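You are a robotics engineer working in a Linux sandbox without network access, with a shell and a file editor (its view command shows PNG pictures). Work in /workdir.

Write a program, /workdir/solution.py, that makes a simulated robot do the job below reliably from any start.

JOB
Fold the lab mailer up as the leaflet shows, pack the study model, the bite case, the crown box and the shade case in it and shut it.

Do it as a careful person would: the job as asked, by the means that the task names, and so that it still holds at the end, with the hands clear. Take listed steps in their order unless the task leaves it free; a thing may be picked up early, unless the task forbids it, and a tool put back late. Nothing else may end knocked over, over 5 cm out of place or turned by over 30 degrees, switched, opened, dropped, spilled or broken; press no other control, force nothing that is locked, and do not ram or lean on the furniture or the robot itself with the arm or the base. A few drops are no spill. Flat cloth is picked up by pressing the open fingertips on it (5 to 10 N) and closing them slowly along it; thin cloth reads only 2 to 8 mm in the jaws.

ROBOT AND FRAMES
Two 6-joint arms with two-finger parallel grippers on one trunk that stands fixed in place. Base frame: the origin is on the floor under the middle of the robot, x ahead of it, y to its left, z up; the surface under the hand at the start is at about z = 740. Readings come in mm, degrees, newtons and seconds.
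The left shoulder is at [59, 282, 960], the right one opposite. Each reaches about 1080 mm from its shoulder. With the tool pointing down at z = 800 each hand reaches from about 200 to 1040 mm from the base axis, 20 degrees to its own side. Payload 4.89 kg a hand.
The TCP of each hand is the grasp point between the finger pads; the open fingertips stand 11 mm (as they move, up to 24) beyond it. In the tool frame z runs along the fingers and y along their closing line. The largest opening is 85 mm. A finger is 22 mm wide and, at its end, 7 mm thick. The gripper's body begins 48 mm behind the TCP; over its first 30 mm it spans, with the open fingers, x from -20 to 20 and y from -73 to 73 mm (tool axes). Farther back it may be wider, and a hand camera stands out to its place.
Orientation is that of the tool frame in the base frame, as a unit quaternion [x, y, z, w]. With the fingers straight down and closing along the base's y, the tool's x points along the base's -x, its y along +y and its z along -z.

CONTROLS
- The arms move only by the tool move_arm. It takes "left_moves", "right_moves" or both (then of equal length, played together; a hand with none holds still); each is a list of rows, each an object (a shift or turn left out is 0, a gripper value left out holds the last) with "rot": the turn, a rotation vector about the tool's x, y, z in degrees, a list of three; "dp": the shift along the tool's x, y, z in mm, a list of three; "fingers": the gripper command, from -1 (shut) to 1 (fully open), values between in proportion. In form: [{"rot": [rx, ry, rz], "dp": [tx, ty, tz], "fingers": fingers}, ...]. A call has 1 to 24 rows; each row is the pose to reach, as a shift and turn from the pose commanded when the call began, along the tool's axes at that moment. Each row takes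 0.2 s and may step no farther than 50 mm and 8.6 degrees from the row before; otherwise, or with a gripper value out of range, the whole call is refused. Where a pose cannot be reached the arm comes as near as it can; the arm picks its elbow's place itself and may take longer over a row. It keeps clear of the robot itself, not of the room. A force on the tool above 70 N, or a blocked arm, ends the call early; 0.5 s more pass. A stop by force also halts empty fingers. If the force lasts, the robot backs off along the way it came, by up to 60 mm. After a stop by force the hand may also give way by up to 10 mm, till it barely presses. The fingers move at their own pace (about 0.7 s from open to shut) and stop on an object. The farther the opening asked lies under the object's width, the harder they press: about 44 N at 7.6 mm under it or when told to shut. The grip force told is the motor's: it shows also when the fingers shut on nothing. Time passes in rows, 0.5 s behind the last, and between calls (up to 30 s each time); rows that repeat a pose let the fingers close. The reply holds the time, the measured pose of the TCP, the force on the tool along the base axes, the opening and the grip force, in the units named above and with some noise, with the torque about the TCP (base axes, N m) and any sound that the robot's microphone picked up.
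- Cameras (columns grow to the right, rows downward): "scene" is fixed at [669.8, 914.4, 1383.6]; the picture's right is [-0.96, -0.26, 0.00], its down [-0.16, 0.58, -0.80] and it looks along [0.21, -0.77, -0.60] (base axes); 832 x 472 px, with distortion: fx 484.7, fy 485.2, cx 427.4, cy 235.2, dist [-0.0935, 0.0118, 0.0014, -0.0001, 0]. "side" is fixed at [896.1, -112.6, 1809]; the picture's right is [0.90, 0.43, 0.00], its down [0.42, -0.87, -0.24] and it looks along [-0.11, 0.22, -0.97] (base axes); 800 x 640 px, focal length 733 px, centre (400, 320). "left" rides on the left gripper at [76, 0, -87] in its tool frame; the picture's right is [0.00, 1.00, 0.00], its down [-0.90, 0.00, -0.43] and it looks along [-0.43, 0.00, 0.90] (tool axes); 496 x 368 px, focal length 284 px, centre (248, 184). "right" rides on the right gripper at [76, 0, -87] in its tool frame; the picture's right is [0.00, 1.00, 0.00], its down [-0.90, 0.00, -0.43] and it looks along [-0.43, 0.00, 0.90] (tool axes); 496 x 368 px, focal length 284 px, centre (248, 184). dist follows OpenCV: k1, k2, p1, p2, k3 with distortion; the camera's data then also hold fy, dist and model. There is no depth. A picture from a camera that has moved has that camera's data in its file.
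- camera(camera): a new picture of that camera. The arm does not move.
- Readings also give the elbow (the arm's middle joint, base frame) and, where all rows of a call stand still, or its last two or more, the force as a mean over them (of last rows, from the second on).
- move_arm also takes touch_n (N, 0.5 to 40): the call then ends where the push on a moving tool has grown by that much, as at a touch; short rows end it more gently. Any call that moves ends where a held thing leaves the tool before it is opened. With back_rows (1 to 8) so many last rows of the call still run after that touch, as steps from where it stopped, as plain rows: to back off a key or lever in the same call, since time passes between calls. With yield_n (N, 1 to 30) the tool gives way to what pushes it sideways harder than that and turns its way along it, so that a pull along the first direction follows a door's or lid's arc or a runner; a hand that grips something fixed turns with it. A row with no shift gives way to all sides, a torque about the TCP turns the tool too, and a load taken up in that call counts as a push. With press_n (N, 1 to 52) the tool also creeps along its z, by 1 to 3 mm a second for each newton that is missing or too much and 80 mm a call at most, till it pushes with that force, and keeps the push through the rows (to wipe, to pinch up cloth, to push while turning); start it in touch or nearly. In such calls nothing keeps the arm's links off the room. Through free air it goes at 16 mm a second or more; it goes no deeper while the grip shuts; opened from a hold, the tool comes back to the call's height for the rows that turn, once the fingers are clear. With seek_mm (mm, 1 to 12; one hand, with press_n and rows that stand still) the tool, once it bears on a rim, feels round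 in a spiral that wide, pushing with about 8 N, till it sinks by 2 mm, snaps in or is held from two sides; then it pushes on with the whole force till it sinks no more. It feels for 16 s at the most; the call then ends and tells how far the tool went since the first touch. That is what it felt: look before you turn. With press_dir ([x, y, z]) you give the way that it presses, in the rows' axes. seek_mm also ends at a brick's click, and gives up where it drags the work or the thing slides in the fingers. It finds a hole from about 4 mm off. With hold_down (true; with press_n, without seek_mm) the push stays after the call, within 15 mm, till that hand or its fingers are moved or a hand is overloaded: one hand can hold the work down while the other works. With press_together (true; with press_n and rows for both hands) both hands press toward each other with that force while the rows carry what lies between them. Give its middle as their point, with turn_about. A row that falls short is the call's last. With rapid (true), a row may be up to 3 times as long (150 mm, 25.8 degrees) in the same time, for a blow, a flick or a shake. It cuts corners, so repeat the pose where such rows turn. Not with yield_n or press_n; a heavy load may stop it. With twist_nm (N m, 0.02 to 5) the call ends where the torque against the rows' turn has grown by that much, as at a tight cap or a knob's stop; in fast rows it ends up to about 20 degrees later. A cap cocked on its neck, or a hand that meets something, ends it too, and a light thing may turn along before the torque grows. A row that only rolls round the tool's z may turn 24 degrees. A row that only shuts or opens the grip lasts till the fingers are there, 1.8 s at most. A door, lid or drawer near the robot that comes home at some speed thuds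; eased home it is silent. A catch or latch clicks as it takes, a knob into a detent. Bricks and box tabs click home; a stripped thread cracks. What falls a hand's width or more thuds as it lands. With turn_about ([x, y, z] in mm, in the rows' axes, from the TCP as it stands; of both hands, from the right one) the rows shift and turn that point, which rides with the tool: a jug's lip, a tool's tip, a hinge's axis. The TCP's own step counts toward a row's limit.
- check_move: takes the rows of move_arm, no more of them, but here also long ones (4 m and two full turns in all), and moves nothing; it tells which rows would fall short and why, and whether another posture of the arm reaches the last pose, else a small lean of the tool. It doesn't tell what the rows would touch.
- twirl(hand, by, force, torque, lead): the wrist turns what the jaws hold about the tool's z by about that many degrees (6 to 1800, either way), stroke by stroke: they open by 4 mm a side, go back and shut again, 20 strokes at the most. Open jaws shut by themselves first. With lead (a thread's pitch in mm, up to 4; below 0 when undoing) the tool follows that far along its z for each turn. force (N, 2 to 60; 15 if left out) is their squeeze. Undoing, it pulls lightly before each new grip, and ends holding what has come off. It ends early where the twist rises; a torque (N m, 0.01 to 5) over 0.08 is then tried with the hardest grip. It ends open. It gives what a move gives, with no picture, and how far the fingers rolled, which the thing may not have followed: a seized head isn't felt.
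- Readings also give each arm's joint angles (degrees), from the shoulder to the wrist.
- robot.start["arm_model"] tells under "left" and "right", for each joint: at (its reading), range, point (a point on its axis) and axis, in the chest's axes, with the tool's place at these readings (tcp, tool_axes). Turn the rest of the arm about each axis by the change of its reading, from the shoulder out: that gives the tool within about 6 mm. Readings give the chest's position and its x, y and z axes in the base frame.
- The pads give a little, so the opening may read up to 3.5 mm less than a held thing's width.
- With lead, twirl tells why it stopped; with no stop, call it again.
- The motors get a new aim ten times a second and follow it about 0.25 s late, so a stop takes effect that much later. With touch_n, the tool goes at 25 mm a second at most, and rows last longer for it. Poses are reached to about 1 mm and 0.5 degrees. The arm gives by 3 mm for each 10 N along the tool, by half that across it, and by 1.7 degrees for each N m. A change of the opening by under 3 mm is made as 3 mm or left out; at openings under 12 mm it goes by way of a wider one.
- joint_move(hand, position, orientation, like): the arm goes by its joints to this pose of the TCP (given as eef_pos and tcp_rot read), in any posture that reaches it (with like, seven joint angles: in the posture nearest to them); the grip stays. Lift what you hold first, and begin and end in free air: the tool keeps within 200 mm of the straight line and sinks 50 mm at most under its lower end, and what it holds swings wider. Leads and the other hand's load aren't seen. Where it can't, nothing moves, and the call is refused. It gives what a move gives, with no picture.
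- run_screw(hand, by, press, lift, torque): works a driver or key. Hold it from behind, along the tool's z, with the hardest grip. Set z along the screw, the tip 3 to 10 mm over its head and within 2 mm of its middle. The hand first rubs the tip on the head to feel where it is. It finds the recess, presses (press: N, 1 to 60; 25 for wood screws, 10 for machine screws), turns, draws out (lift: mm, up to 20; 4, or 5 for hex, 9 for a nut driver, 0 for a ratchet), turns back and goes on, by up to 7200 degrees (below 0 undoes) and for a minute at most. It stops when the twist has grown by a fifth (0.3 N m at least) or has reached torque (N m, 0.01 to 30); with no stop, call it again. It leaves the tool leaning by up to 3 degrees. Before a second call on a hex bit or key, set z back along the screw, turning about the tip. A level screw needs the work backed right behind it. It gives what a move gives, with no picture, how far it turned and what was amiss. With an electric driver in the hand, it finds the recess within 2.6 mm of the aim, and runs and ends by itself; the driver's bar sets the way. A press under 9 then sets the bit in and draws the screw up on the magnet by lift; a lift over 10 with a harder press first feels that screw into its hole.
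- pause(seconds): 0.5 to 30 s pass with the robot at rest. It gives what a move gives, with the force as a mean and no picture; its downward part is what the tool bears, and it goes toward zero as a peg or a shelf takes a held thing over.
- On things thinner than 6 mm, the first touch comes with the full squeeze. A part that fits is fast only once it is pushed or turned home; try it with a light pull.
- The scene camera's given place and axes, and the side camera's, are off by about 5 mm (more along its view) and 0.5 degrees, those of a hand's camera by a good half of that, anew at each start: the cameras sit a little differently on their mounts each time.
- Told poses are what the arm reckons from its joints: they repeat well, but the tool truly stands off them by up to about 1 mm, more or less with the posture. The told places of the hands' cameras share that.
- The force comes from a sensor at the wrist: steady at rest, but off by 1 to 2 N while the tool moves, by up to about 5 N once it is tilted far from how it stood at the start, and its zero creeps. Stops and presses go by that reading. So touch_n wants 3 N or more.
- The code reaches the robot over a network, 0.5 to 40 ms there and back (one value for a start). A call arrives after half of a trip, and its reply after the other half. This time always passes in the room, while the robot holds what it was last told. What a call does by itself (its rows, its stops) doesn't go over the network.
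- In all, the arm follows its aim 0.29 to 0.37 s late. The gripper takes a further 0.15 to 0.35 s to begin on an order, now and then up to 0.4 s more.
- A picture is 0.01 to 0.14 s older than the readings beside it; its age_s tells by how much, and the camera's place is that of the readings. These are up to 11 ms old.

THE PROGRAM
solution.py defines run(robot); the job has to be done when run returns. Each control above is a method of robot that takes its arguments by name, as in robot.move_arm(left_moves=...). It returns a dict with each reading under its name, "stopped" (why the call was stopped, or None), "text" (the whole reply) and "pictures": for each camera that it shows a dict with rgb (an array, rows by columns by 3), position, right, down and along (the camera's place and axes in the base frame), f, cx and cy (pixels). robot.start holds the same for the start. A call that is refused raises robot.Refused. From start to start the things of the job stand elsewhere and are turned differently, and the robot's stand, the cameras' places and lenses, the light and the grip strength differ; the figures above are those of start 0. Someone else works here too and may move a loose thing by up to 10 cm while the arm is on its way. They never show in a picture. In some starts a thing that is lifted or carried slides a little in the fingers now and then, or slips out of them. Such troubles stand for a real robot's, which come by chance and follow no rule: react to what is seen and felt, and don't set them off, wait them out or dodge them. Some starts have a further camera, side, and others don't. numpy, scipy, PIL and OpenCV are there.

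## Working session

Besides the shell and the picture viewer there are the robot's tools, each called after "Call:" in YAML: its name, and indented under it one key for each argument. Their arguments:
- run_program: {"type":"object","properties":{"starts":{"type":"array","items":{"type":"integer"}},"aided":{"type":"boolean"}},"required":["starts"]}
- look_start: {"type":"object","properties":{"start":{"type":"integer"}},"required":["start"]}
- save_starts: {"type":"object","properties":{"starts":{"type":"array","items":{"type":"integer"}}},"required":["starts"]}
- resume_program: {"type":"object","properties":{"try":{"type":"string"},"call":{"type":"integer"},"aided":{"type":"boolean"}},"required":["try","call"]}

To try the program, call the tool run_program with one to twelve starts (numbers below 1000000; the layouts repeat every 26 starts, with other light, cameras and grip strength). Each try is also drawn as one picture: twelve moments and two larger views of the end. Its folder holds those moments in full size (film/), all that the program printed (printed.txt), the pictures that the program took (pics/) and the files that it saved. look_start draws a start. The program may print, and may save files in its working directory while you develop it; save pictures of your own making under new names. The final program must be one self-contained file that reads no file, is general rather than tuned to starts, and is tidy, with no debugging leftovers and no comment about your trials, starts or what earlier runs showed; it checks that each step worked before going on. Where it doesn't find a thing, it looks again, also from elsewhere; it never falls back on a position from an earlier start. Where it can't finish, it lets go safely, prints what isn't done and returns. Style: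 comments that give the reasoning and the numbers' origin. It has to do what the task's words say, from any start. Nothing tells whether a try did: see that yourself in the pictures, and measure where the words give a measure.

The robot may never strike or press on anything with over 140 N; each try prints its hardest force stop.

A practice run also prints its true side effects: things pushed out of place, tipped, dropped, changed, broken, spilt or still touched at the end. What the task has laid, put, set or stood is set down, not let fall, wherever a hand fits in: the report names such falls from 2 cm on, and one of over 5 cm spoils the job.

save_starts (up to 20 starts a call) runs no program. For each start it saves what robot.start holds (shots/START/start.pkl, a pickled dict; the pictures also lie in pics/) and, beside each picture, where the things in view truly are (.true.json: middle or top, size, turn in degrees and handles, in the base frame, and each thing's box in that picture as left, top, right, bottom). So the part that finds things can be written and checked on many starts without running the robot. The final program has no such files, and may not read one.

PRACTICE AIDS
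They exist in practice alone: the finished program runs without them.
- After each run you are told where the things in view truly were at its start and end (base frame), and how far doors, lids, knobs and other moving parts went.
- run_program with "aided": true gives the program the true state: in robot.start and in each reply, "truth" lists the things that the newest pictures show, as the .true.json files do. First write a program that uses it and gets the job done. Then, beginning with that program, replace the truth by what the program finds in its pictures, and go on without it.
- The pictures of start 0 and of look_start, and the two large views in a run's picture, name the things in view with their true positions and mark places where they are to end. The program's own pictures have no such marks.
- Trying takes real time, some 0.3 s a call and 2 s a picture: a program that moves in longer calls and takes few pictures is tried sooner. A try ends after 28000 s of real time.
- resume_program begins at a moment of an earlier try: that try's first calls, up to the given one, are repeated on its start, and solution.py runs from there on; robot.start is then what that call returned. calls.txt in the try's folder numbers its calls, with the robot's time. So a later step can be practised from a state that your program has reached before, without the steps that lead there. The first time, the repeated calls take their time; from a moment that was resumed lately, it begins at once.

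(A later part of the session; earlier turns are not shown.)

```bash
cd /workdir; cat dev/f1.py; cat dev/f2.py
```

```text
X,Y,UP=np.eye(3)
EDGE=-17; ROLL=30; BMAX=146; FMAX=149; DWELL=15
def side_hand(s): return HANDS[::-s]
def sideR(s,p,lean=0): return rv(X,lean)@axes([-s*cos(p),0,-sin(p)],x=-Y)
def frontR(p,yaw=25): return rz(yaw)@axes([0,cos(p),-sin(p)],y=-X)
FINGER=np.array([(i*x,j*y,-b) for b in np.arange(0,46.) for i in(1,-1) for j in(1,-1)
    for x,y in((11,4.4),(7.5,np.interp(b,[0,6.5,8.5],[4.4,10,12])),(17,13)) if x<17 or b>=38])
def ride(point,normal,to_edge,depth,R):
    Q=FINGER@R.T; Q=Q[Q@to_edge<=depth]
    return tip(point+normal*(1.4-(Q@normal).min()),R)
def above(T,z):
    return shift(T,UP*max(0,z-((FINGER+[0,0,24])@T[2,:3]).min()-T[2,3]))
def hold(g,h,x,y,R,n=35):
    T=tip([x,y,5.5-(FINGER@R.T)[:,2].min()],R)
    g.go({h:[(shift(T,(90-T[2,3]+24)*UP),0),shift(T,15*UP),T]}); g.press(h,n)
def back_wall(g):
    R=sideR(-1,37); RH=frontR(29,22)
    def on(a):
        u=np.array([0,cos(a),sin(a)]); n=np.array([0,sin(a),-cos(a)])
        Ra=sideR(-1,np.interp(a,[30,80],[37,55]),np.interp(a,[40,80,115,135],[0,-22,-10,0]))
        return ride([np.interp(a,[85,115],[-66,-48]),56.5,1.4]+u*np.interp(a,[20,85,115,132],[188,182,80,56]),n,-X,16.5,Ra)
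    def seesaw(a): return tip([25,EDGE-85*cos(a),3-85*sin(a)],RH,(11,0,24))
    low=tip([-66,244,7],R)
    g.go({'left':(shift(low,[-45,0,70]),0),'right':(shift(seesaw(0),60*UP),0)})
    g.go({'left':shift(low,-45*X),'right':shift(seesaw(0),4*UP)})
    g.go({'right':[seesaw(a) for a in span(0,12,2)]},hold=2); g.rep('seesaw',-160,15,600,(0,60,40))
    g.go({'left':low},mm=15)
    g.go({'right':[seesaw(a) for a in span(12,-6,3)]}); g.rep('rests',-160,15,600,(0,60,40))
    RH=RH@rz(ROLL); T=tip([-40,-1,5.5-(FINGER@RH.T)[:,2].min()],RH)
    g.go({'right':[shift(T,[0,-30,30]),shift(T,12*UP),T]},mm=20); g.press('right'); g.rep('held',-160,15,600,(0,60,40))
    g.go({'left':[on(a) for a in span(14,70,6)]}); g.rep('70',-160,15,600,(0,60,80))
    g.go({'left':[on(a) for a in span(70,BMAX,5)]},hold=2); g.rep('135',-170,10,600,(0,0,80))
    g.wait(DWELL)
    g.go({'left':[on(a) for a in span(BMAX,70,10)]+[shift(on(70),-60*X)]}); g.rep('back')
def front_wall(g):
    def on(a):
        u=np.array([0,-cos(a),sin(a)]); n=np.array([0,-sin(a),-cos(a)])
        return ride([-24,-56.5,1.4]+u*48,n,u,13,frontR(np.interp(a,[70,135],[28,45]),np.interp(a,[0,40],[28,25])))
    g.go({'right':[shift(g.at('right'),[0,-20,30]),shift(on(-5),[18,-26,70]),shift(on(-5),[18,-26,0])],'left':[shift(g.at('left'),[0,-200,20])]})
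    hold(g,'left',14,12,sideR(-1,44,0))
    g.go({'right':on(-5)}); g.rep('under',-20,20)
    g.go({'right':[on(a) for a in span(-5,FMAX,7)]},hold=2); g.rep('135',-20,20)
    g.wait(DWELL)
    g.go({'right':[on(a) for a in span(FMAX,70,12)]+[shift(on(70),[0,-30,40])]}); g.rep('front')
def ear(g,s,t):
    wall=85
    f,h=side_hand(s)
    up=np.array([0,t*cos(wall),sin(wall)]); out=np.array([0,t*sin(wall),-cos(wall)])
    def on(a):
        u=s*X*cos(a)-out*sin(a); n=s*X*sin(a)+out*cos(a)
        p=np.interp(a,[40,100,170],[47,56,72]); lean=np.interp(a,[0,90,170],[15,0,-24])
        r=np.interp(a,[60,90,130],[42,38,42])
        return above(ride([s*95,t*56.5,1.4]+u*r+up*13,n,u,53.5-r,sideR(s,p,-t*lean)),7)
    A=shift(on(0),t*26*Y)
    g.go({f:[shift(A,[s*45,0,45]),shift(A,[s*28,0,8]),A]})
    g.go({f:[on(a) for a in span(0,90,9)]}); g.rep('90')
    g.go({f:[on(a) for a in span(90,(168 if t>0 else 163),8)]},hold=3); g.wait(2); g.rep('165')
    g.go({f:[on(a) for a in span(160,70,14)]+[shift(on(70),[s*40,0,50])]}); g.rep('ear')
def ears(g,s):
    f,h=side_hand(s)
    g.go({f:(tip([s*190,-60,130],sideR(s,55)),0),h:(tip([-s*60,-20,110],sideR(-s,88,10)),0)})
    hold(g,h,-s*35,5,sideR(-s,82,10))
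    ear(g,s,1); ear(g,s,-1)
def jaw(s,p,u,z,w,y=0,lean=9,inner=False):
    return tip([s*u,y,z],sideR(s,p,lean),(0,(s if inner else -s)*w/2,reach(w))),w
def notch(g,s):
    f,h=side_hand(s)
    def at(a,dz=0,extra=0):
        r=44; y=56.5+48.3*cos(a)-r*sin(a); z=1.4+48.3*sin(a)+r*cos(a); w=2*y-3+extra
        return tip([s*99,0,z+dz],rv(X,5)@axes([-s*sin(12),0,-cos(12)],x=s*X),(0,0,reach(w))),w
    g.go({f:[shift(g.at(f),UP*40),at(70,40,4),at(70,6,4)]})
    g.go({f:at(70,-2,4)},mm=4,hold=1); g.rep('on ears',0,15)
    g.go({f:[at(a,-np.interp(a,[70,90],[2,3]),np.interp(a,[70,90],[4,-2])) for a in span(70,90,2)]},hold=3); g.rep('raised',0,15)
    g.go({f:at(90,50)}); g.rep('left')
def roll(g,s,last=False):
    f,h=side_hand(s)
    def lift(a):
        u=np.array([s*cos(a),0,sin(a)]); n=np.array([s*sin(a),0,-cos(a)]); r=np.interp(a,[25,90],[114,106])
        R=rz(-s*np.interp(a,[5,40],[12,0]))@sideR(s,np.interp(a,[20,90],[35,25]),np.interp(a,[30,90],[0,9]))
        return ride([s*98.3,np.interp(a,[15,70],[-44,0]),1.4]+u*r,n,u,127-r,R)
    g.go({f:[(shift(lift(-4),[s*35,0,90]),0),shift(lift(-4),s*35*X),lift(-4)]}); g.rep('under',-70,20)
    g.go({f:[lift(a) for a in span(-4,94,6)]}); g.rep('up',-90,25)
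    z0=1.4+106; u0=100
    g.go({f:[jaw(s,25,u0,z0,w,inner=True) for w in span(4,52,8)]},hold=2); g.rep('opened',-90,25)
    def over(b):
        p=np.interp(b,[0,60,115],[25,48,90]); r=45
        return jaw(s,p,98.3-r*sin(b)+3*cos(b),62.4+r*cos(b)+3*sin(b),52,inner=True)
    g.go({f:[over(b) for b in span(0,60,7)]}); g.rep('60',-90,25)
    g.go({f:[jaw(s,p,100.5,48,52) for p in span(50,90,6)]}); g.rep('vertical',-90,35)
    g.go({f:[jaw(s,90,100.5,z,w) for z,w in zip(np.linspace(48,30,5),np.linspace(52,36,5))]},mm=6); g.rep('down',-90,35)
    J=lambda z,w,t=1:(tip([s*(100.5-max(w,11)/2),42*t,z],sideR(s,90,9+30*t),(0,0,reach(w))),w)
    g.go({f:[J(30-11*t,36-8*t,t) for t in span(0,1,.2)]}); g.rep('leaned',-90,35)
    g.go({f:[J(z,w) for z,w in zip(np.linspace(19,31,7),np.linspace(28,2,7))]},hold=3); g.rep('pinch',-90,35)
    g.go({f:J(17,6)},mm=6); g.rep('pinch2',-90,35)
    g.press(f,42,False); g.rep('pressed'); g.say('',f)
    g.go({f:J(25,6)},mm=6)
    if last: return
    g.go({f:(J(25,6)[0],60)},hold=1); g.go({f:(J(95,6)[0],60)}); g.rep('off',-90,35)
def rolls(g):
    for s in(-1,1):
        f,h=side_hand(s)
        if s>0: g.go({f:shift(g.at(f),UP*80)})
        g.go({f:(tip([s*190,-60,130],sideR(s,55)),0),h:(tip([-s*60,0,110],sideR(-s,88,14)),0)})
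        hold(g,h,-s*27,20,sideR(-s,83,14))
        if s<0: notch(g,s)
        roll(g,s,s>0)
HINGE=np.array([0,56.5,62.3]); LID=109.6
def overR(s,tilt=0,lean=0):
    """fingers down, closing along y, camera on side s; tilt>0: wrist toward the front, lean>0: wrist outward"""
    return rv(X,tilt)@axes([-s*sin(lean),0,-cos(lean)],x=s*X)
def spread(p,R,w): return tip(p,R,(0,0,reach(w))),w
def slide(g,s,d):
    f,h=side_hand(s)
    g.go({f:0},hold=2)
    g.go({h:shift(g.at(h),UP*90)})
    g.go({h:tip([-s*130,-40,190],sideR(-s,70,14))})
    T=g.at(f)
    g.go({f:[shift(T,[0,d[1],0]),shift(T,d)]},mm=15,hold=1)
    g.B=g.B@pose(d,np.eye(3)); T=g.at(f)
    g.go({f:(T,50)},hold=1); g.go({f:shift(T,[0,-30,90])}); g.rep('slid',-60,25)
def wing(g,s):
    f,h=side_hand(s)
    R=overR(s,0,76)
    def at(x,y,w): return spread([s*x,y+w/2,128],R,w)
    def on(a):
        r=np.interp(a,[60,120],[38,42])
        return at(87+r*cos(a)+1.4*sin(a),56.5-r*sin(a)+np.interp(a,[0,50,90,120],[13.4,6,2,-1]),54)
    g.go({f:[at(200,-30,54),at(200,85,54),at(125,85,54)]}); g.rep('behind',-90+s*50,30,600,(0,30,110))
    g.go({f:[on(a) for a in span(-5,60,8)]}); g.rep('60',-90+s*50,30,600,(0,30,110))
    g.go({f:[on(a) for a in span(60,124,8)]}); g.rep('124',-90+s*50,30,600,(0,30,110))
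    g.go({f:[at(62,y,w) for y,w in zip(np.linspace(22,53,6),np.linspace(54,6,6))]+[(at(62,53,6)[0],0)]},hold=3); g.rep('pinched',-90+s*50,30,600,(0,30,110))
    return [at(62,22,62),at(120,22,62),at(180,22,62)]
def lid_flaps(g):
    R=overR(-1,0,0)
    g.go({'left':[spread([-130,0,270],R,70),spread([20,56.5,270],R,70)],'right':spread([200,-40,170],overR(1,0,50),54)})
    g.go({'left':(spread([20,56.5,160],R,0)[0],70)}); g.go({'left':0},hold=2); g.rep('top held',-60,25,600,(0,30,110))
    out_r=wing(g,1)
    def on(t):
        p=HINGE+LID*UP+40*np.array([0,-sin(t),cos(t)])+1.4*np.array([0,cos(t),sin(t)])
        return spread(p+[20,-25,0],R,50)
    g.go({'left':50},hold=1); g.go({'left':spread([20,56.5,212],R,50)})
    g.go({'left':[on(t) for t in span(0,108,9)]},hold=2); g.rep('tuck',-20,15,600,(0,30,110))
    g.go({'left':[on(t) for t in span(108,48,20)]+[spread([20,-10,260],R,50),spread([-200,-30,240],overR(-1,0,40),54)]}); g.rep('tuck free')
    out_l=wing(g,-1)
    g.wait(2)
    g.go({'left':62,'right':62},hold=2); g.go({'left':out_l,'right':out_r}); g.rep('wings',-60,25,600,(0,30,110))
TK=123
def shut(g,s=-1,skip=False):
    f,h=side_hand(s); V=(-150,15,500,(0,0,90))
    RH=axes([s*cos(19),0,-sin(19)],x=UP)
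    def rest(x,z): return tip([-s*x,-14,z],RH,(-11,0,reach(48))),48
    if not skip: g.go({h:[spread([-s*175,10,150],sideR(-s,25),48),rest(150,110),rest(95.5,85),rest(95.5,67)],f:[spread([s*180,20,260],overR(s,0,30),0),spread([0,90,240],overR(s),0)]})
    if not skip: g.press(h,25); g.rep('held',*V)
    def lid(a,v): return HINGE+v*np.array([0,-sin(a),cos(a)])+1.4*np.array([0,cos(a),sin(a)])
    def tuck(a,t,d): return HINGE+LID*np.array([0,-sin(a),cos(a)])+d*np.array([0,-sin(a+t),cos(a+t)])+1.4*np.array([0,cos(a+t),sin(a+t)])
    def push(a): return ride(lid(a,92)-1.4*np.array([0,cos(a),sin(a)]),np.array([0,cos(a),sin(a)]),np.array([0,-sin(a),cos(a)]),19,overR(s))
    if not skip: g.go({f:[push(-10)]+[push(a) for a in span(-10,62,6)]},hold=2); g.rep('62',*V)
    if not skip: g.go({f:[push(a) for a in span(62,26,12)]+[spread([0,0,190],overR(s),64)]}); g.rep('free',*V)
    def both(a,t,d,b,extra=0):
        P1,P2=tuck(a,t,d),lid(a,LID-b); u=unit(P2-P1); w=np.linalg.norm(P2-P1)+extra
        return spread(P2-u*w/2,overR(s,np.degrees(np.arctan2(u[2],u[1]))),w)
    way=[both(np.interp(k,[0,1],[38,53]),np.interp(k,[0,1],[60,TK]),40,np.interp(k,[0,1],[16,36])) for k in span(0,1,.1)]
    g.go({f:[(shift(way[0][0],25*UP),way[0][1]),way[0]]},mm=12); g.rep('both',*V)
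    g.go({f:way},hold=2); g.rep('folded',*V)
    g.go({f:[both(a,TK,np.interp(a,[55,68],[40,28]),np.interp(a,[55,65],[36,40])) for a in span(53,68,2)]},hold=1); g.rep('entered',*V)
    def rear(a):
        R=overR(s,np.interp(a,[68,86],[18,6])); return spread(lid(a,np.interp(a,[68,86],[70,80]))-R[:,1]*R[1,1]/abs(R[1,1])*31,R,62)
    g.go({f:[both(68,TK,28,40,22)]},hold=1); g.rep('let go',*V)
    g.go({f:[rear(a) for a in span(70,87,3)]},hold=1); g.rep('86',*V)
    g.press(f,12,False); g.rep('pressed',*V); g.wait(10); g.rep('dwelt')
    g.go({f:shift(g.at(f),UP*40)},mm=6); g.rep('released',*V)
    g.go({h:shift(g.at(h),[-s*60,0,60]),f:shift(g.at(f),[s*100,0,100])}); g.wait(5); g.rep('end',*V)
```

```bash
cd /workdir; cat dev/f3.py dev/p1.py dev/p2.py dev/x7.py dev/x5.py
```

```text
# name: size, grip y, top of gripped faces, lowest tip, place x, y, lean, tilt
ITEMS={'study model':((58,52,26),11,13,3.5,-37,21,18,11),'bite case':((56,44,24),0,24,8,39,25,20,8),
       'shade case':((56,26,18),0,18,5,-32,-26,6,6),'crown box':((36,36,20),0,20,6,39,-21,6,5)}
def item_truth(g,n):
    m=g.truth[n]; return pose([*m['centre'][:2],m['foot_top_z'][0]],rz(m['yaw']))
def pack(g,B,n):
    size,gy,top,low,px,py,lean,tilt=ITEMS[n]; w=size[0]; h='right'; g.B=np.eye(4)
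    I=item_truth(g,n)
    home=unit(np.array([60,-420,I[2,3]])-I[:3,3])
    turn=max(range(0,360,90 if size[0]==size[1] else 180),key=lambda a:-(I[:3,:3]@rz(a)@Y)@home)
    gy*=cos(turn); I=I@pose([0,0,0],rz(turn))
    R=rv(X,lean)@axes(-UP,x=-Y); zt=low+11*sin(lean)
    G=tip([0,gy+(top-zt)/2*np.tan(np.radians(lean)),zt],R,(0,0,reach(w)))
    snap(g,'above '+n,h,shift(I@G,110*UP))
    g.go({h:[(shift(I@G,45*UP),w+12),shift(I@G,30*UP)]}); g.go({h:I@G},mm=10,hold=1); g.say('at '+n,h)
    g.go({h:w-5},hold=2); g.say('gripped',h)
    g.go({h:shift(I@G,40*UP)},mm=15); g.log.append(('lifted '+n,h,g.cam(h),dict(g.truth))); g.say('lifted',h)
    s=np.sign(px); pivot=np.array([-s*w/2,0,0]); Rt=rv(Y,-s*tilt)
    P=pose([px,py,2.8]+pivot-Rt@pivot,Rt)@G; level=pose([px,py,2.8],np.eye(3))@G
    g.B=B
    g.go({h:[shift(level,[190-px,-30-py,45]),shift(level,[175-px,-30-py,78]),shift(P,[0,-10-py,78]),shift(P,[0,0,60]),shift(P,32*UP)]},mm=30)
    g.log.append(('over '+n,h,g.cam(h),dict(g.truth)))
    g.go({h:shift(P,12*UP)},mm=5,touch_n=4); g.say('near',h)
    r=g.go({h:shift(P,-3*UP)},mm=2,touch_n=3); g.say('down '+str(r['stopped']),h); print('   short of the floor by',(g.at(h)[2,3]-P[2,3]).round(1))
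    g.go({h:(shift(g.at(h),UP),w+5)},hold=2); g.say('open',h)
    T=g.at(h); g.go({h:shift(T,-T[:3,2]*35)},mm=10); g.go({h:shift(T,-T[:3,2]*35+[0,-10,60])})
    snap(g,'packed '+n,h,B@shift(level,[60-px,-50-py,150])); g.cam('side')
    J=np.linalg.inv(B)@item_truth(g,n); print('  ',n,'is at',J[:3,3],'yaw %.0f'%np.degrees(np.arctan2(J[1,0],J[0,0])),'tilt',g.truth[n]['tilt'],'aim',px,py,'box',truth_pose(g))
HALF=[(95,-117.4),(122.5,-114),(148.5,-99.5),(148.5,-56.5),(159.3,-56.5),(166.1,-52.5),(226.5,-49.5),(226.5,49.5),(166.1,52.5),(159.3,56.5),(148.5,56.5),(148.5,99.5),(122.5,114),(95,117.4),(100,122),(110,128),(120,139),(139.5,168),(139.5,204),(87,222),(82.5,227),(82.5,262),(79,274),(71,281),(60,283)]
OUTLINE=np.array(HALF+[(-x,y) for x,y in HALF[::-1]])
def along(poly,step):
    return np.concatenate([np.linspace(a,b,int(np.linalg.norm(b-a)//step)+1,endpoint=False) for a,b in zip(poly,np.roll(poly,-1,0))])
NOOK={'front':(148.5+6.5,-56.5-11),'back':(148.5+6.5,56.5+11),'tuck':(82.5+6.5,227+11)}
CAGES=[(((a,s),(b,-s)))[::k] for a,b in(('front','back'),('front','tuck')) for s in(1,-1) for k in(1,-1)]
def nook(name,s,play=0):
    x,y=NOOK[name]; return np.array([s*(x+play),y+np.sign(y)*play,0])
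def placed(P,pts):
    """points of the card (n x 2) at poses (... x 3), as complex numbers"""
    return (P[...,:1]+1j*P[...,1:2])+np.exp(1j*np.radians(P[...,2:]))*(pts[:,0]+1j*pts[:,1])
def route(start,goal,edge,tray,seed=0):
    rim=along(OUTLINE,45); AX=np.array([60+420j,60-420j])
    def off_tray(z):
        z=(z-tray[0]-1j*tray[1])*np.exp(-1j*np.radians(tray[2]))
        return np.maximum(abs(z.real)-85,abs(z.imag)-75)
    keep=min(25,off_tray(placed(start,rim)).min()); tips=np.array([nook(*c,3) for cage in CAGES for c in cage])
    over=lambda v:np.maximum(v,0)
    def cost(V):
        W=np.concatenate([np.tile(start,(len(V),1,1)),V,np.tile(goal,(len(V),1,1))],1)
        P=W[:,:-1,None]+np.diff(W,axis=1)[:,:,None]*np.linspace(0,1,9)[:,None]
        Z=placed(P,rim); way=abs(np.diff(Z,axis=2))
        c=way.sum(2).max(-1).sum(1)*.1+over(keep-off_tray(Z).min((1,2,3)))*20
        c+=(way*over(Z.real[:,:,1:]-edge-400)).sum((1,2)).max(-1)*.1
        c+=over(edge+45-placed(P,np.array([[0,58]])).real.min((1,2,3)))*20+over(edge-100-Z.real.min((1,2,3)))*2
        T=placed(P,tips).reshape(*P.shape[:3],-1,2); D=T-AX
        t=np.clip(((T[...,::-1]-AX)/D).real,0,1); apart=abs(T[...,::-1]-AX-t*D)
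        bad=over(abs(D)-890)+over(210-apart)+over(35-off_tray(T))+over(T.real-edge-390)
        back=over(np.diff(T.real,axis=2))*(T.real[:,:,:-1]<edge+18)
        leg=(bad.max(2)+back.sum(2)).sum(-1)*10
        K=len(CAGES); sw=60*(1-np.eye(K))
        tot=leg[:,0,:,None,None]+leg[:,1,None,:,None]+leg[:,2,None,None,:]+sw[:,:,None]+sw[None]
        tot=tot.reshape(len(V),-1)
        return c+tot.min(1),np.array(np.unravel_index(tot.argmin(1),(K,K,K))).T,W
    rng=np.random.default_rng(seed); mean=np.linspace(start,goal,4)[1:3]; sd=np.array([70,70,35.]); elite=mean[None]
    for i in range(30):
        V=np.concatenate([elite,elite[rng.integers(len(elite),size=250)]+rng.normal(size=(250,2,3))*sd*.88**i])
        c,k,W=cost(V); best=np.argsort(c)[:20]; elite=V[best]
    b=best[0]
    return W[b],[CAGES[j] for j in k[b]],c[b]
LOW=-1.5
DOWN=axes(-UP,x=-X)
def flat(p): return pose([p[0],p[1],740],rz(p[2]))
def view(target,dist,turn=0,tilt=0):
    """hand pose whose camera has the target in the middle of the part that the fingers leave free"""
    R=rz(turn)@rv(Y,-tilt)@DOWN
    return pose(np.array(target,float)-dist*R@[-sin(17),0,cos(17)]-R@[76,0,-87],R)
PARK={'left':pose([600,400,960],DOWN),'right':pose([600,-130,960],DOWN)}
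def carry(g,poses,cage,play=2):
    """two fingertips in opposite nooks take the card through the poses"""
    g.B=np.eye(4); mid=flat((poses[0]+poses[-1])/2); ways={}
    for h,c,side in zip(HANDS,cage,(1,-1)):
        home=[60,420*side,740]-(mid@[*nook(*c),1])[:3]
        R=axes(-UP,x=Y*np.sign(home@mid[:3,1]))
        ways[h]=lambda p,gap,z,c=c,R=R:flat(p)@tip(nook(*c,gap)+z*UP,R)
    def both(*steps): return {h:[(ways[h](*st),0) for st in steps] for h in HANDS}
    g.go(both((poses[0],10,60),(poses[0],10,12)))
    g.go(both((poses[0],10,LOW)),mm=4,hold=2); g.say('down',*HANDS)
    g.go(both((poses[0],play,LOW)),mm=4)
    for a,b in zip(poses,poses[1:]):
        g.go(both(*[(p,play,LOW) for p in np.linspace(a,b,int(abs(b-a)[2]/3)+2)[1:]]),mm=10); g.say('leg',*HANDS)
    g.go(both((poses[-1],play,LOW),(poses[-1],play+4,0),(poses[-1],play+4,60)),mm=20)
def truth_pose(g,n='lab mailer'):
    m=g.truth[n]; p=np.array([*m['centre'][:2],m['yaw']],float)
    if n=='lab mailer' and 'lab mailer tuck flap' in g.truth and abs(g.truth['lab mailer back wall'].get('now',0))<3:
        d=np.subtract(g.truth['lab mailer tuck flap']['centre'],m['centre']); y=np.degrees(np.arctan2(-d[0],d[1]))
        if abs(y-p[2])<1: p[2]=y
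    return p
def snap(g,tag,h,T,other=None):
    B=g.B; g.B=np.eye(4); g.go({h:(T,85),**(other or {})},hold=2); p=g.cam(h); g.B=B
    g.log.append((tag,h,p,dict(g.truth))); return p
def position(g,edge):
    snap(g,'first','right',g.cmd['right'])
    p=truth_pose(g); c=(flat(p)@[0,50,0,1])[:3]
    snap(g,'cal','left',view(c+[0,60,0],360,-70)); snap(g,'cal','left',view(c+[-40,0,0],360,60))
    snap(g,'cal','right',view([780,60,740],360,90),{'left':PARK['left']}); snap(g,'cal','right',view([740,40,740],360,-30))
    g.go({'right':PARK['right']})
    tray=truth_pose(g,'yellow job tray')
    W,cages,cost=route(p,np.array([edge+45,260,-90.]),edge,tray); print('route',W,cages,cost)
    i=0
    while i<3:
        j=i+1
        while j<3 and cages[j]==cages[i]: j+=1
        carry(g,np.concatenate([[p],W[i+1:j+1]]),cages[i]); i=j
        snap(g,'moved','left',view(flat(W[j])[:3,3]+[50,40,0],400),{'right':PARK['right']}); p=truth_pose(g); print('at',p,'aim',W[j])
    carry(g,np.array([p,[edge+17,260,-90]]),(('back',-1),('back',1)),.5)
    snap(g,'placed','left',view([edge+90,260,740],400),{'right':PARK['right']}); print('placed',truth_pose(g),edge+17)
def clear(g,*hands):
    """hands out of the box and up beside it"""
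    hands=hands or HANDS; S={'left':-1,'right':1}
    g.go({h:shift(g.at(h),UP*50) for h in hands})
    g.go({h:tip([S[h]*230,-90,230],sideR(S[h],80)) for h in hands})
def top(g,tag,extra=False):
    c=g.B[:3,3]; snap(g,tag,'left',view(c+[0,0,30],380,0,-8)); g.rep(tag)
    if extra: snap(g,tag,'left',view(c+[0,0,40],380,-75,22))
    if tag!='back': g.B=g.box()
    g.go({'left':tip([-230,-60,230],sideR(-1,80))})
def job(g):
    back_wall(g); T=g.at('left'); clear(g,'left'); top(g,'back',True); g.go({'left':(T,0)})
    front_wall(g); clear(g); top(g,'walls',True)
    ears(g,1); ears(g,-1); clear(g); top(g,'ears',True)
    rolls(g); slide(g,1,[85,75,0]); clear(g); top(g,'box',True); B=g.B
    snap(g,'tray','right',view([780,-200,745],380))
    for n in ITEMS: pack(g,B,n)
    g.B=B; clear(g,'right'); top(g,'packed')
    lid_flaps(g); clear(g); top(g,'flaps',True)
    shut(g); clear(g); top(g,'shut',True)
def crude_edge(c):
    Xg,Yg=np.meshgrid(np.arange(520,680.),np.arange(-100,600.,2)); d=np.stack([Xg,Yg,0*Xg+740],-1)-c['position']; z=d@c['along']
    im=cv2.remap(c['rgb'],(c['f']*(d@c['right'])/z+c['cx']-.5).astype('f4'),(c['f']*(d@c['down'])/z+c['cy']-.5).astype('f4'),cv2.INTER_LINEAR).astype(float)
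    b=im[...,2]-im[...,0]; return 522+np.median(b[:,4:]-b[:,:-4],0).argmax()
def run(robot):
    g=Rig(robot); g.log=[]
    try:
        edge=crude_edge(snap(g,'first','left',view([770,230,740],440),{'right':(view([760,-170,740],400),85)})); print('edge',edge)
        position(g,edge); g.B=g.box(); job(g)
    finally: pickle.dump(g.log,open('log.pkl','wb'))
```

```bash
cd /workdir; cat dev/t6.py dev/t1.py dev/h.py; sed -n 1,400p dev/replica.py
```

```text
from h import *
G=load('f1','f2','f3','p1','p2','x7'); globals().update(G)
e=int(sys.argv[1]); B=pose([e+17,260,740],rz(-90))
its={'study model':([789,-324,753],[58,52,26],-22),'bite case':([868,-357,752],[56,44,24],-22),'crown box':([816,-250,750],[36,36,20],-22),'shade case':([896,-287,749],[56,26,18],-22)}
sim=replica.Sim(B,e,items=its)
g=Rig(sim); g.log=[]
def it(g,n):
    m=g.truth[n]; m['tilt']=0; return pose([*m['centre'][:2],m['centre'][2]-m['size'][2]/2],rz(m['yaw']))
G['item_truth']=it; G['DWELL']=6
sim.shot=lambda *a,**k:0
def f():
    snap(g,'placed','left',view([e+90,260,740],400),{'right':PARK['right']}); g.B=B; job(g)
trial(sim,f,5)
from h import *
G=load('f1'); globals().update(G)
B=pose([587,260,740],rz(-90))
sim=replica.Sim(B,570)
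g=Rig(sim); g.B=B
def f():
    back_wall(g); front_wall(g); ears(g,1); ears(g,-1)
trial(sim,f)
import sys,traceback; sys.path.insert(0,'/workdir/dev')
import replica
def load(*fs):
    G={}
    for f in ('mv',)+fs: exec(compile(open(f'/workdir/dev/{f}.py').read(),f+'.py','exec'),G)
    return G
def trial(sim,fn,cols=4):
    try: fn()
    except Exception:
        print(traceback.format_exc(limit=-4)[-600:]); sim.report('FAIL',(-70,20)); sim.shot('FAIL2',20,25)
    sim.film(cols)
"""Own rough model of the card and the two hands, with the robot's interface."""
import sys; sys.path.insert(0,'/workdir/dev')
from kin import *
import mujoco, json
from collections import defaultdict
TH=1.4
def rect(x0,x1,y0,y1): return [(x0,y0),(x1,y0),(x1,y1),(x0,y1)]
def panels():
    P={'base':(None,(0,0),None,rect(-98.3,98.3,-56.5,56.5),0),
       'front wall':('base',(0,-56.5),(-1,0),rect(-95,95,-117.4,-56.5),190),
       'back wall':('base',(0,56.5),(1,0),rect(-95,95,56.5,117.4),190),
       'lid':('back wall',(0,117.4),(1,0),rect(-87,87,117.4,227),174),
       'tuck flap':('lid',(0,227),(1,0),[(-82.5,227),(82.5,227),(82.5,262),(79,274),(71,281),(60,283),(-60,283),(-71,281),(-79,274),(-82.5,262)],165)}
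    ear=[(95,58.5),(144,58.5),(148.5,62.5),(148.5,99.5),(122.5,114),(95,116)]
    wing=[(87,120),(100,122),(110,128),(120,139),(130,152),(139.5,168),(139.5,204),(87,222)]
    for n,s in(('left',-1),('right',1)):
        m=lambda p,t=1:[(s*x,t*y) for x,y in p]
        P[n+' front ear']=('front wall',(95*s,0),(0,-s),m(ear,-1),57)
        P[n+' back ear']=('back wall',(95*s,0),(0,-s),m(ear),57)
        P[n+' lid wing']=('lid',(87*s,0),(0,-s),m(wing),102)
        P[n+' outer wall']=('base',(98.3*s,0),(0,-s),m(rect(98.3,159.3,-56.5,56.5)),113)
        P[n+' wall top']=(n+' outer wall',(159.3*s,0),(0,-s),m(rect(159.3,166.1,-52.5,52.5)),105)
        P[n+' inner wall']=(n+' wall top',(166.1*s,0),(0,-s),m([(166.1,-52.5),(225.3,-49.5),(225.3,49.5),(166.1,52.5)]),105)
    return P
PAN=panels()
def prism(yz,xr): return [(x,y,z) for y,z in yz for x in xr]
def bar(a,b,r,xr):
    return prism([(p[0]+r*np.cos(t),p[1]+r*np.sin(t)) for p in(a,b) for t in np.arange(8)*np.pi/4],xr)
def build(B,edge,items):
    meshes=[]
    def geom(name,v,o=(0,0,0),extra=''):
        v=(np.array(v,float)-o)/1000; k=len(meshes)
        meshes.append(f'<mesh name="m{k}" vertex="{" ".join("%.6f"%x for x in v.ravel())}"/>')
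        return f'<geom name="{name}" type="mesh" mesh="m{k}" {extra}/>'
    f=lambda v:' '.join('%.6f'%(x/1000) for x in v)
    def body(n):
        par,piv,ax,poly,L=PAN[n]; o=np.array([*piv,0.])
        s=geom(n,[(x,y,z) for x,y in poly for z in(-TH,TH)],o,'density="165" friction="0.45" priority="1"')
        s+=''.join(body(c) for c in PAN if PAN[c][0]==n)
        if par is None:
            q=Rot.from_matrix(B[:3,:3]).as_quat()
            return f'<body name="{n}" pos="{f(B[:3,3]+[0,0,TH])}" quat="{q[3]} {q[0]} {q[1]} {q[2]}"><joint type="free" armature="1e-5"/>{s}</body>'
        return f'<body name="{n}" pos="{f(o-[*PAN[par][1],0])}"><joint name="{n}" axis="{ax[0]} {ax[1]} 0" stiffness="1" damping="{L*3e-5}" armature="3e-5" range="-170 178"/>{s}</body>'
    hands='';eq='';act=''
    for i,h in enumerate(('left','right')):
        ct=f'contype="{2<<i}" conaffinity="{1+(4>>i)}" mass="0.02"'
        s=geom(h+' palm',prism([(18,-48),(-18,-48),(40,-80),(-40,-80),(38,-92),(-38,-92)],(-20,20)),extra=ct)
        s+=f'<geom name="{h} wrist" type="cylinder" size="0.038 0.09" pos="0 0 -0.18" {ct}/><geom name="{h} housing" type="box" size="0.011 0.019 0.02" pos="-0.045 0 -0.094" {ct}/>'
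        s+=f'<geom name="{h} camera" type="box" size="0.014 0.014 0.014" pos="0.081 0 -0.097" euler="0 -25 0" {ct}/><geom name="{h} stalk" type="capsule" size="0.005" fromto="0.035 0 -0.12 0.07 0 -0.103" {ct}/>'
        for sg in(1,-1):
            m=lambda v:[(x,sg*y,z) for x,y,z in v]; n=f'{h} {"+-"[sg<0]}'
            o1=np.array([0,sg*13.2,-77.5]); o2=np.array([0,sg*7.4,-20.3]); o3=np.array([0,sg*30.6,-83.5]); o4=np.array([0,sg*55.5,-63.8])
            J=lambda k:f'<joint name="{n}{k}" axis="{-sg} 0 0" armature="0.002" damping="0.1" {"range=%s0 90%s solreflimit=%s0.003 1%s solimplimit=%s0.99 0.999 0.001%s"%(("\x22",)*6) if k=="a" else ""}/>'
            s+=f'<body pos="{f(o1)}" gravcomp="1">{J("a")}'+geom(n+'link',m(bar((13.2,-77.5),(7.4,-20.3),6,(-17,17))),o1,ct)+f'<body pos="{f(o2-o1)}" gravcomp="1">{J("b")}'
            s+=geom(n+'pad',m(prism([(0,24),(4.4,24),(5,-13),(0,-13)],(-11,11))),o2,ct)+geom(n+'backing',m(prism([(4,23.5),(10,17.5),(12,15.5),(12.5,-17),(4,-17)],(-7.5,7.5))),o2,ct)
            s+=geom(n+'knuckle',m(bar((7.4,-20.3),(25,-26),6,(-10,10))),o2,ct)+'</body></body>'
            s+=f'<body pos="{f(o3)}" gravcomp="1">{J("c")}'+geom(n+'driver',m(bar((30.6,-83.5),(55.5,-63.8),6,(-8,8))),o3,ct)+f'<body pos="{f(o4-o3)}" gravcomp="1">{J("d")}'+geom(n+'coupler',m(bar((55.5,-63.8),(25,-26),6,(-11,11))),o4,ct)+'</body></body>'
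            for k,c in(('a',1),('b',-1),('c',1),('d',0)):
                if n+k!=h+' +a': eq+=f'<joint joint1="{n}{k}" joint2="{h} +a" polycoef="0 {c} 0 0 0" solref="0.003 1" solimp="0.99 0.999 0.001"/>'
        hands+=f'<body name="{h} aim" mocap="true"/><body name="{h}" gravcomp="1"><joint name="{h}" type="free"/><inertial pos="0 0 0" mass="1" diaginertia="0.01 0.01 0.01"/>{s}</body>'
        eq+=f'<weld body1="{h} aim" body2="{h}" solref="-2000 -130" solimp="0.5 0.5 0.001" torquescale="1.5"/>'
        act+=f'<position name="{h}" joint="{h} +a" kp="90" kv="1.5" forcerange="-5 5"/>'
    its=''
    for n,(c,sz,yaw) in items.items():
        its+=f'<body name="{n}" pos="{f(c)}" euler="0 0 {yaw}"><freejoint/><geom name="{n}" type="box" size="{f(np.array(sz)/2)}" mass="0.03"/></body>'
    b=body('base')
    return f'''<mujoco><option timestep="0.001" integrator="implicitfast" cone="elliptic" impratio="20" noslip_iterations="4"/><default><geom solref="0.003 1" solimp="0.95 0.99 0.001"/></default>
<worldbody><geom name="table" type="box" size="0.4 0.7 0.015" pos="{edge/1000+0.4} 0.25 0.725"/><geom name="TRAY ZONE" type="box" size="0.2 0.15 0.017" pos="{edge/1000+0.23} {-0.14 if not items else -5} 0.757"/>{b}{its}{hands}</worldbody><asset>{"".join(meshes)}</asset><equality>{eq}</equality><actuator>{act}</actuator></mujoco>'''
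def wq(w):  # link angle for an opening
    a0=np.arctan2(-5.8,57.2); return np.arcsin((w/2-5.8)/57.5)-a0
def segdist(a,b,c,d):
    t=np.linspace(0,1,9)[:,None]; P=a+(b-a)*t; u=d-c
    s=np.clip((P-c)@u/max(u@u,1e-9),0,1)[:,None]; return np.linalg.norm(P-c-s*u,axis=1).min()
def capsules(h,q):
    T,a,p=ARM[h].fk(q); z=T[:3,2]; o=T[:3,3]
    j6=o-242*z; j5=p[4]; j4=p[3]; el=p[2]; n=unit(j4-j5); e5=unit(j5-j6)
    return {'hand':(o-60*z,o-200*z,45),'cam':(T[:3,:3]@[81,0,-97]+o,T[:3,:3]@[40,0,-118]+o,20),'w3':(o-200*z,j6-20*z,45),'w2':(j6,j5+15*e5,45),'w1':(j5,j4+20*n,45),'fore':(j4,el,48),'upper':(el-130*n,p[1],85)}
class Refused(Exception): pass
class Sim:
    Refused=Refused
    def __init__(s,B,edge=590,items={},fat=0.96,start=S):
        s.m=m=mujoco.MjModel.from_xml_string(build(B,edge,items)); s.d=d=mujoco.MjData(m); s.items=items; s.edge=edge
        s.H=[n for n in PAN if n!='base']; s.j=np.array([m.joint(n).id for n in s.H]); s.qa=m.jnt_qposadr[s.j]
        s.My=np.array([PAN[n][4]*1.05e-3*(.8 if 'wing' in n else 1) for n in s.H]); s.mx=np.zeros(len(s.H)); s.rho=np.zeros(len(s.H)); s.latched=set()
        s.cmd={};s.w={};s.wc={};s.q={};s.log=defaultdict(float); s.frames=[]; s.warn={}; s.n=0
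        s.gh=np.array([{'left':0,'right':1}.get(m.body(m.body_rootid[b]).name,-1) for b in m.geom_bodyid]); s.gn=[m.geom(i).name for i in range(m.ngeom)]
        for h in('left','right'):
            s.q[h]=ARM[h].at.copy(); s.place(h,pose(start[h+'_eef_pos'],Rot.from_quat(start[h+'_tcp_rot']).as_matrix()),85)
        s.crease(); mujoco.mj_forward(m,d); s.start=s.reply(); s.start['arm_model']=S['arm_model']
    def place(s,h,T,w,q=None):
        s.cmd[h]=T; s.w[h]=s.wc[h]=w; s.aim(h,T); a=s.m.joint(h).qposadr[0]; i=int(h=='right')
        s.d.qpos[a:a+3]=s.d.mocap_pos[i]; s.d.qpos[a+3:a+7]=s.d.mocap_quat[i]
        for sg in'+-':
            for k,c in(('a',1),('b',-1),('c',1)): s.d.joint(f'{h} {sg}{k}').qpos=c*wq(w)
        s.d.ctrl[i]=wq(w); s.q[h]=ARM[h].ik(T,s.q[h] if q is None else q)[0]
    def preset(s,**ang):
        for n,(now,mx) in ang.items():
            for i,k in enumerate(s.H):
                if n.replace('_',' ') in k and (n!='lid' or k=='lid'): s.d.qpos[s.qa[i]]=s.m.qpos_spring[s.qa[i]]=np.radians(now); s.mx[i]=mx
        s.crease(); s.wait(0.5); s.start=dict(s.start,**s.reply())
    def aim(s,h,T):
        i=int(h=='right'); s.d.mocap_pos[i]=T[:3,3]/1000; mujoco.mju_mat2Quat(s.d.mocap_quat[i],T[:3,:3].ravel().copy())
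    def crease(s):
        th=s.d.qpos[s.qa]; s.rho*=np.exp(-np.maximum(0,np.degrees(np.abs(th))-s.mx)/4); s.mx=np.maximum(s.mx,np.degrees(np.abs(th)))
        D=np.radians(np.clip(4.7+0.44*s.mx,12,78)*(1-s.rho))
        s.rho+=(0.135-s.rho)*.01/3.5*(np.abs(th-s.m.qpos_spring[s.qa])>.8*D)
        s.m.qpos_spring[s.qa]=np.clip(s.m.qpos_spring[s.qa],th-D,th+D); s.m.jnt_stiffness[s.j]=s.My*np.interp(s.mx,[25,55],[1.5,1])/D
        for n in('left','right'):
            k=[s.H.index(n+x) for x in(' outer wall',' wall top',' inner wall')]
            if n not in s.latched and th[k].sum()>4.4:
                p=s.local(n+' inner wall',(225.3*(1 if n=='right' else -1),0,0))
                if abs(p[0])>89.5 and p[2]<4.5: s.latched.add(n); print('   (latched',n,p,')')
            if n in s.latched: s.m.qpos_spring[s.qa[k]]=np.pi/2; s.m.jnt_stiffness[s.j[k]]=8
    def frame(s,n): b=s.d.body(n); return pose(b.xpos*1000,b.xmat.reshape(3,3))
    def local(s,n,p): return (np.linalg.inv(s.frame('base'))@s.frame(n)@np.r_[np.array(p)-[*PAN[n][1],0],1])[:3]
    def forces(s):
        F=np.zeros((2,3)); f=np.zeros(6)
        for i in range(s.d.ncon):
            c=s.d.contact[i]; a,b=s.gh[c.geom1],s.gh[c.geom2]
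            if a<0 and b<0: continue
            mujoco.mj_contactForce(s.m,s.d,i,f); w=c.frame.reshape(3,3).T@f[:3]
            if a>=0: F[a]-=w
            if b>=0: F[b]+=w
            g=(c.geom1,c.geom2) if a>=0 else (c.geom2,c.geom1); k=s.gn[g[0]]+' > '+s.gn[g[1]]; s.log[k]=max(s.log[k],f[0])
        return {'left':F[0],'right':F[1]}
    def tick(s):
        for i,h in enumerate(s.cmd):
            s.w[h]+=np.clip(s.wc[h]-s.w[h],-1.2,1.2); s.d.ctrl[i]=wq(s.w[h]-(8 if s.w[h]<.1 else 0))
        mujoco.mj_step(s.m,s.d,10); s.crease()
    def wait(s,t):
        for _ in range(int(t*100)): s.tick()
    def note(s,k,v,lim):
        if v<lim: s.warn[k]=min(s.warn.get(k,1e9),v)
    def reach(s,h,T):
        q,g=ARM[h].ik(T,s.q[h],20); s.q[h]=q
        if g[0]>1 or g[1]>.5: s.note(h+' UNREACHABLE',-max(g),0)
        r=ARM[h].rng
        for i in range(6): s.note(f'{h} joint{i+1} margin',min(q[i]-r[i,0],r[i,1]-q[i]),12 if i==2 else 5)
        s.note(h+' wrist singular',min(abs(q[4]),180-abs(q[4])),12)
    def clear(s):
        C={h:capsules(h,s.q[h]) for h in s.q}
        for k,(a,b,r) in C['left'].items():
            for l,(c,d,t) in C['right'].items(): s.note(f'L {k}/R {l}',segdist(a,b,c,d)-r-t,12)
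        for h in C:
            for k,(a,b,r) in C[h].items():
                if k!='hand': s.note(f'{h} {k}/table',min(np.hypot(max(0,p[2]-740),max(0,s.edge-p[0])) for p in(a,b))-r,12)
            for k in('w3','w2','w1'): s.note(f'{h} {k}/pedestal',min(np.hypot(p[0],p[1]) for p in C[h][k][:2])-222,15)
            for k in('hand','cam'): s.note(f'{h} {k}/own forearm',segdist(*C[h][k][:2],*C[h]['fore'][:2])-C[h][k][2]-48,8)
    def move_arm(s,left_moves=None,right_moves=None,touch_n=None,press_n=None,press_dir=None,hold_down=False,**kw):
        mv={h:r for h,r in(('left',left_moves),('right',right_moves)) if r}; s.n+=1
        c0={h:s.cmd[h].copy() for h in mv}; n=len(next(iter(mv.values()))); assert n<=24; F0=s.forces(); stop=None
        off={h:np.zeros(3) for h in mv}; prev=dict(c0)
        for i in range(n+(30 if press_n else 0)):
            tg={}
            for h,rows in mv.items():
                r=rows[min(i,n-1)]; tg[h]=c0[h]@pose(r.get('dp',[0,0,0]),Rot.from_rotvec(r.get('rot',[0,0,0]),degrees=True).as_matrix())
                g=gap(tg[h],prev[h])
                if g[0]>50 or g[1]>8.6: raise Refused(str(g))
                if 'fingers' in r: s.wc[h]=(r['fingers']+1)*42.5
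                s.reach(h,tg[h])
            s.clear()
            k=20 if not touch_n else max(20,int(max(gap(tg[h],prev[h])[0] for h in mv)*4))
            dr={h:Rot.from_matrix(prev[h][:3,:3].T@tg[h][:3,:3]).as_rotvec() for h in mv}
            for j in range(k):
                t=(j+1)/k
                for h in mv:
                    s.cmd[h]=pose(prev[h][:3,3]*(1-t)+tg[h][:3,3]*t+off[h],prev[h][:3,:3]@cv2.Rodrigues(dr[h]*t)[0]); s.aim(h,s.cmd[h])
                s.tick()
                if j%4==3 or touch_n or press_n:
                    F=s.forces()
                    if press_n:
                        for h in mv:
                            u=c0[h][:3,:3]@unit(press_dir or [0,0,1]); off[h]+=u*np.clip(2*(press_n+F[h]@u),-16,16)*.01
                    if touch_n and any(np.linalg.norm(F[h]-F0[h])>touch_n for h in mv): stop='the force on the tool changed by as much as was asked'; break
                    if any(np.linalg.norm(F[h])>70 for h in F): stop='the force on the tool passed its limit'; break
            prev=tg
            if stop or (press_n and i>=n-1 and all(abs(press_n+F[h]@(c0[h][:3,:3]@unit(press_dir or [0,0,1])))<1 for h in mv)): break
        while any(abs(s.w[h]-s.wc[h])>.1 for h in s.w): s.tick()
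        s.wait(0.3); return s.reply(stop)
    def pause(s,seconds): s.wait(seconds); return s.reply()
    def camera(s,camera): s.n+=1; r=s.reply(); r['pictures']={camera:None}; return r
    def reply(s,stop=None):
        r={'stopped':stop,'text':'','time':s.d.time,'pictures':{},'chest position':S['chest position'],'chest axes':S['chest axes']}; F=s.forces()
        for h in s.cmd:
            T=s.frame(h); r[h+'_eef_pos']=T[:3,3].tolist(); r[h+'_tcp_rot']=Rot.from_matrix(T[:3,:3]).as_quat().tolist(); r[h+'_force']=F[h].tolist(); r[h+'_moment']=[0,0,0]
            r[h+'_grip_width']=round(2*(57.5*np.sin(s.d.joint(h+' +a').qpos[0]+np.arctan2(-5.8,57.2))+5.8),1); r[h+'_grasp_force']=round(abs(s.d.actuator_force[int(h=='right')])/.114,1)
            r[h+'_joint angles']=np.insert(s.q[h],2,0).tolist()
        T=s.frame('base')
        r['truth']=[{'name':'lab mailer','centre':T[:3,3].round(1).tolist(),'yaw':round(np.degrees(np.arctan2(T[1,0],T[0,0])),1),'tilt':round(np.degrees(np.arccos(min(1,T[2,2]))),1)}]+[{'name':'lab mailer '+n,'now':round(float(np.degrees(s.d.qpos[a])),1)} for n,a in zip(s.H,s.qa)]
        for n,(c,sz,y) in s.items.items():
            T=s.frame(n); r['truth'].append({'name':n,'centre':T[:3,3].tolist(),'size':sz,'yaw':np.degrees(np.arctan2(T[1,0],T[0,0]))})
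        return r
    def report(s,tag,view=None):
        T=s.frame('base'); ab=lambda n:''.join(w[0] for w in n.split()).upper() if ' ' in n else n
        print(f'== {tag} t={s.d.time:.0f}',T[:3,3],'yaw %.1f'%np.degrees(np.arctan2(T[1,0],T[0,0])),' '.join(f'{ab(n)}={np.degrees(s.d.qpos[a]):.0f}/{x:.0f}' for n,a,x in zip(s.H,s.qa,s.mx) if x>3))
        L=defaultdict(float)
        for k,v in s.log.items(): k=k.replace('+','').replace('-','').replace('left','L').replace('right','R'); L[k]=max(L[k],v)
        if L: print('     touch:',', '.join(f'{k} {v:.0f}' for k,v in L.items() if v>.15))
        if s.warn: print('     WARN:',', '.join(f'{k} {v:.0f}' for k,v in s.warn.items()))
        s.log.clear(); s.warn={}
        if view is not None: s.shot(tag,*view)
    def shot(s,tag,az=-60,el=25,dist=520,at=(0,20,60),W=400,H=320):
        Bx=s.frame('base'); yaw=np.degrees(np.arctan2(Bx[1,0],Bx[0,0])); c=Bx[:3,3]+rz(yaw)@at
        u=rz(yaw+az)@[np.cos(np.radians(el)),0,np.sin(np.radians(el))]; eye=c+dist*u
        R=axes(-u,y=[0,0,-1]); X,Y=np.meshgrid(np.arange(W)-W/2,np.arange(H)-H/2)
        V=np.stack([X,Y,0*X+1.25*W],-1).reshape(-1,3); V=(V/np.linalg.norm(V,axis=1)[:,None])@R.T
        gid=np.zeros(W*H,np.int32); D=np.zeros(W*H); N=np.zeros(W*H*3)
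        N=N.reshape(-1,3); e=eye/1000
        for i in range(W*H): mujoco.mj_ray(s.m,s.d,e,V[i],None,1,-1,gid[i:i+1],N[i])
        col=np.array([(230,150,90) if g==0 else (90,120,240) if g==1 else (150,140,120) if n=='table' else (130,230,130) if 'ear' in n else (120,230,250) if 'wing' in n or 'tuck' in n else (240,170,240) if 'inner' in n or n in s.items else (245,245,245) for g,n in zip(s.gh,s.gn)]+[(60,60,60)])
        im=(col[gid]*(0.55+0.45*np.abs(N.reshape(-1,3)@unit([-.5,.3,.8])))[:,None]).reshape(H,W,3).astype('u1'); G=gid.reshape(H,W)
        im[(G!=np.roll(G,1,0))|(G!=np.roll(G,1,1))]//=2
        cv2.putText(im,tag,(4,14),0,.5,(255,255,255),1); s.frames.append(im)
    def film(s,cols=4,out='/workdir/v/sim.png'):
        f=list(s.frames)
        while len(f)%cols: f.append(f[0]*0)
        if f: cv2.imwrite(out,np.vstack([np.hstack(f[i:i+cols]) for i in range(0,len(f),cols)]))
if __name__=='__main__':
    import time
    s=Sim(pose([664,16,740],rz(-90)),575); g=Rig(s); t=time.time()
    R=axes([0,0,-1],x=[-1,0,0])
    g.go(left=tip([664,100,760],R),right=tip([664,-50,760],R),fing={'left':-1}); g.play({'left':[g.cmd['left']]*3},press_n=20); g.say('','left','right')
    print(s.d.time,time.time()-t); s.report('t',(-60,25)); s.shot('b',0,10); s.film(2); print(time.time()-t)
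```

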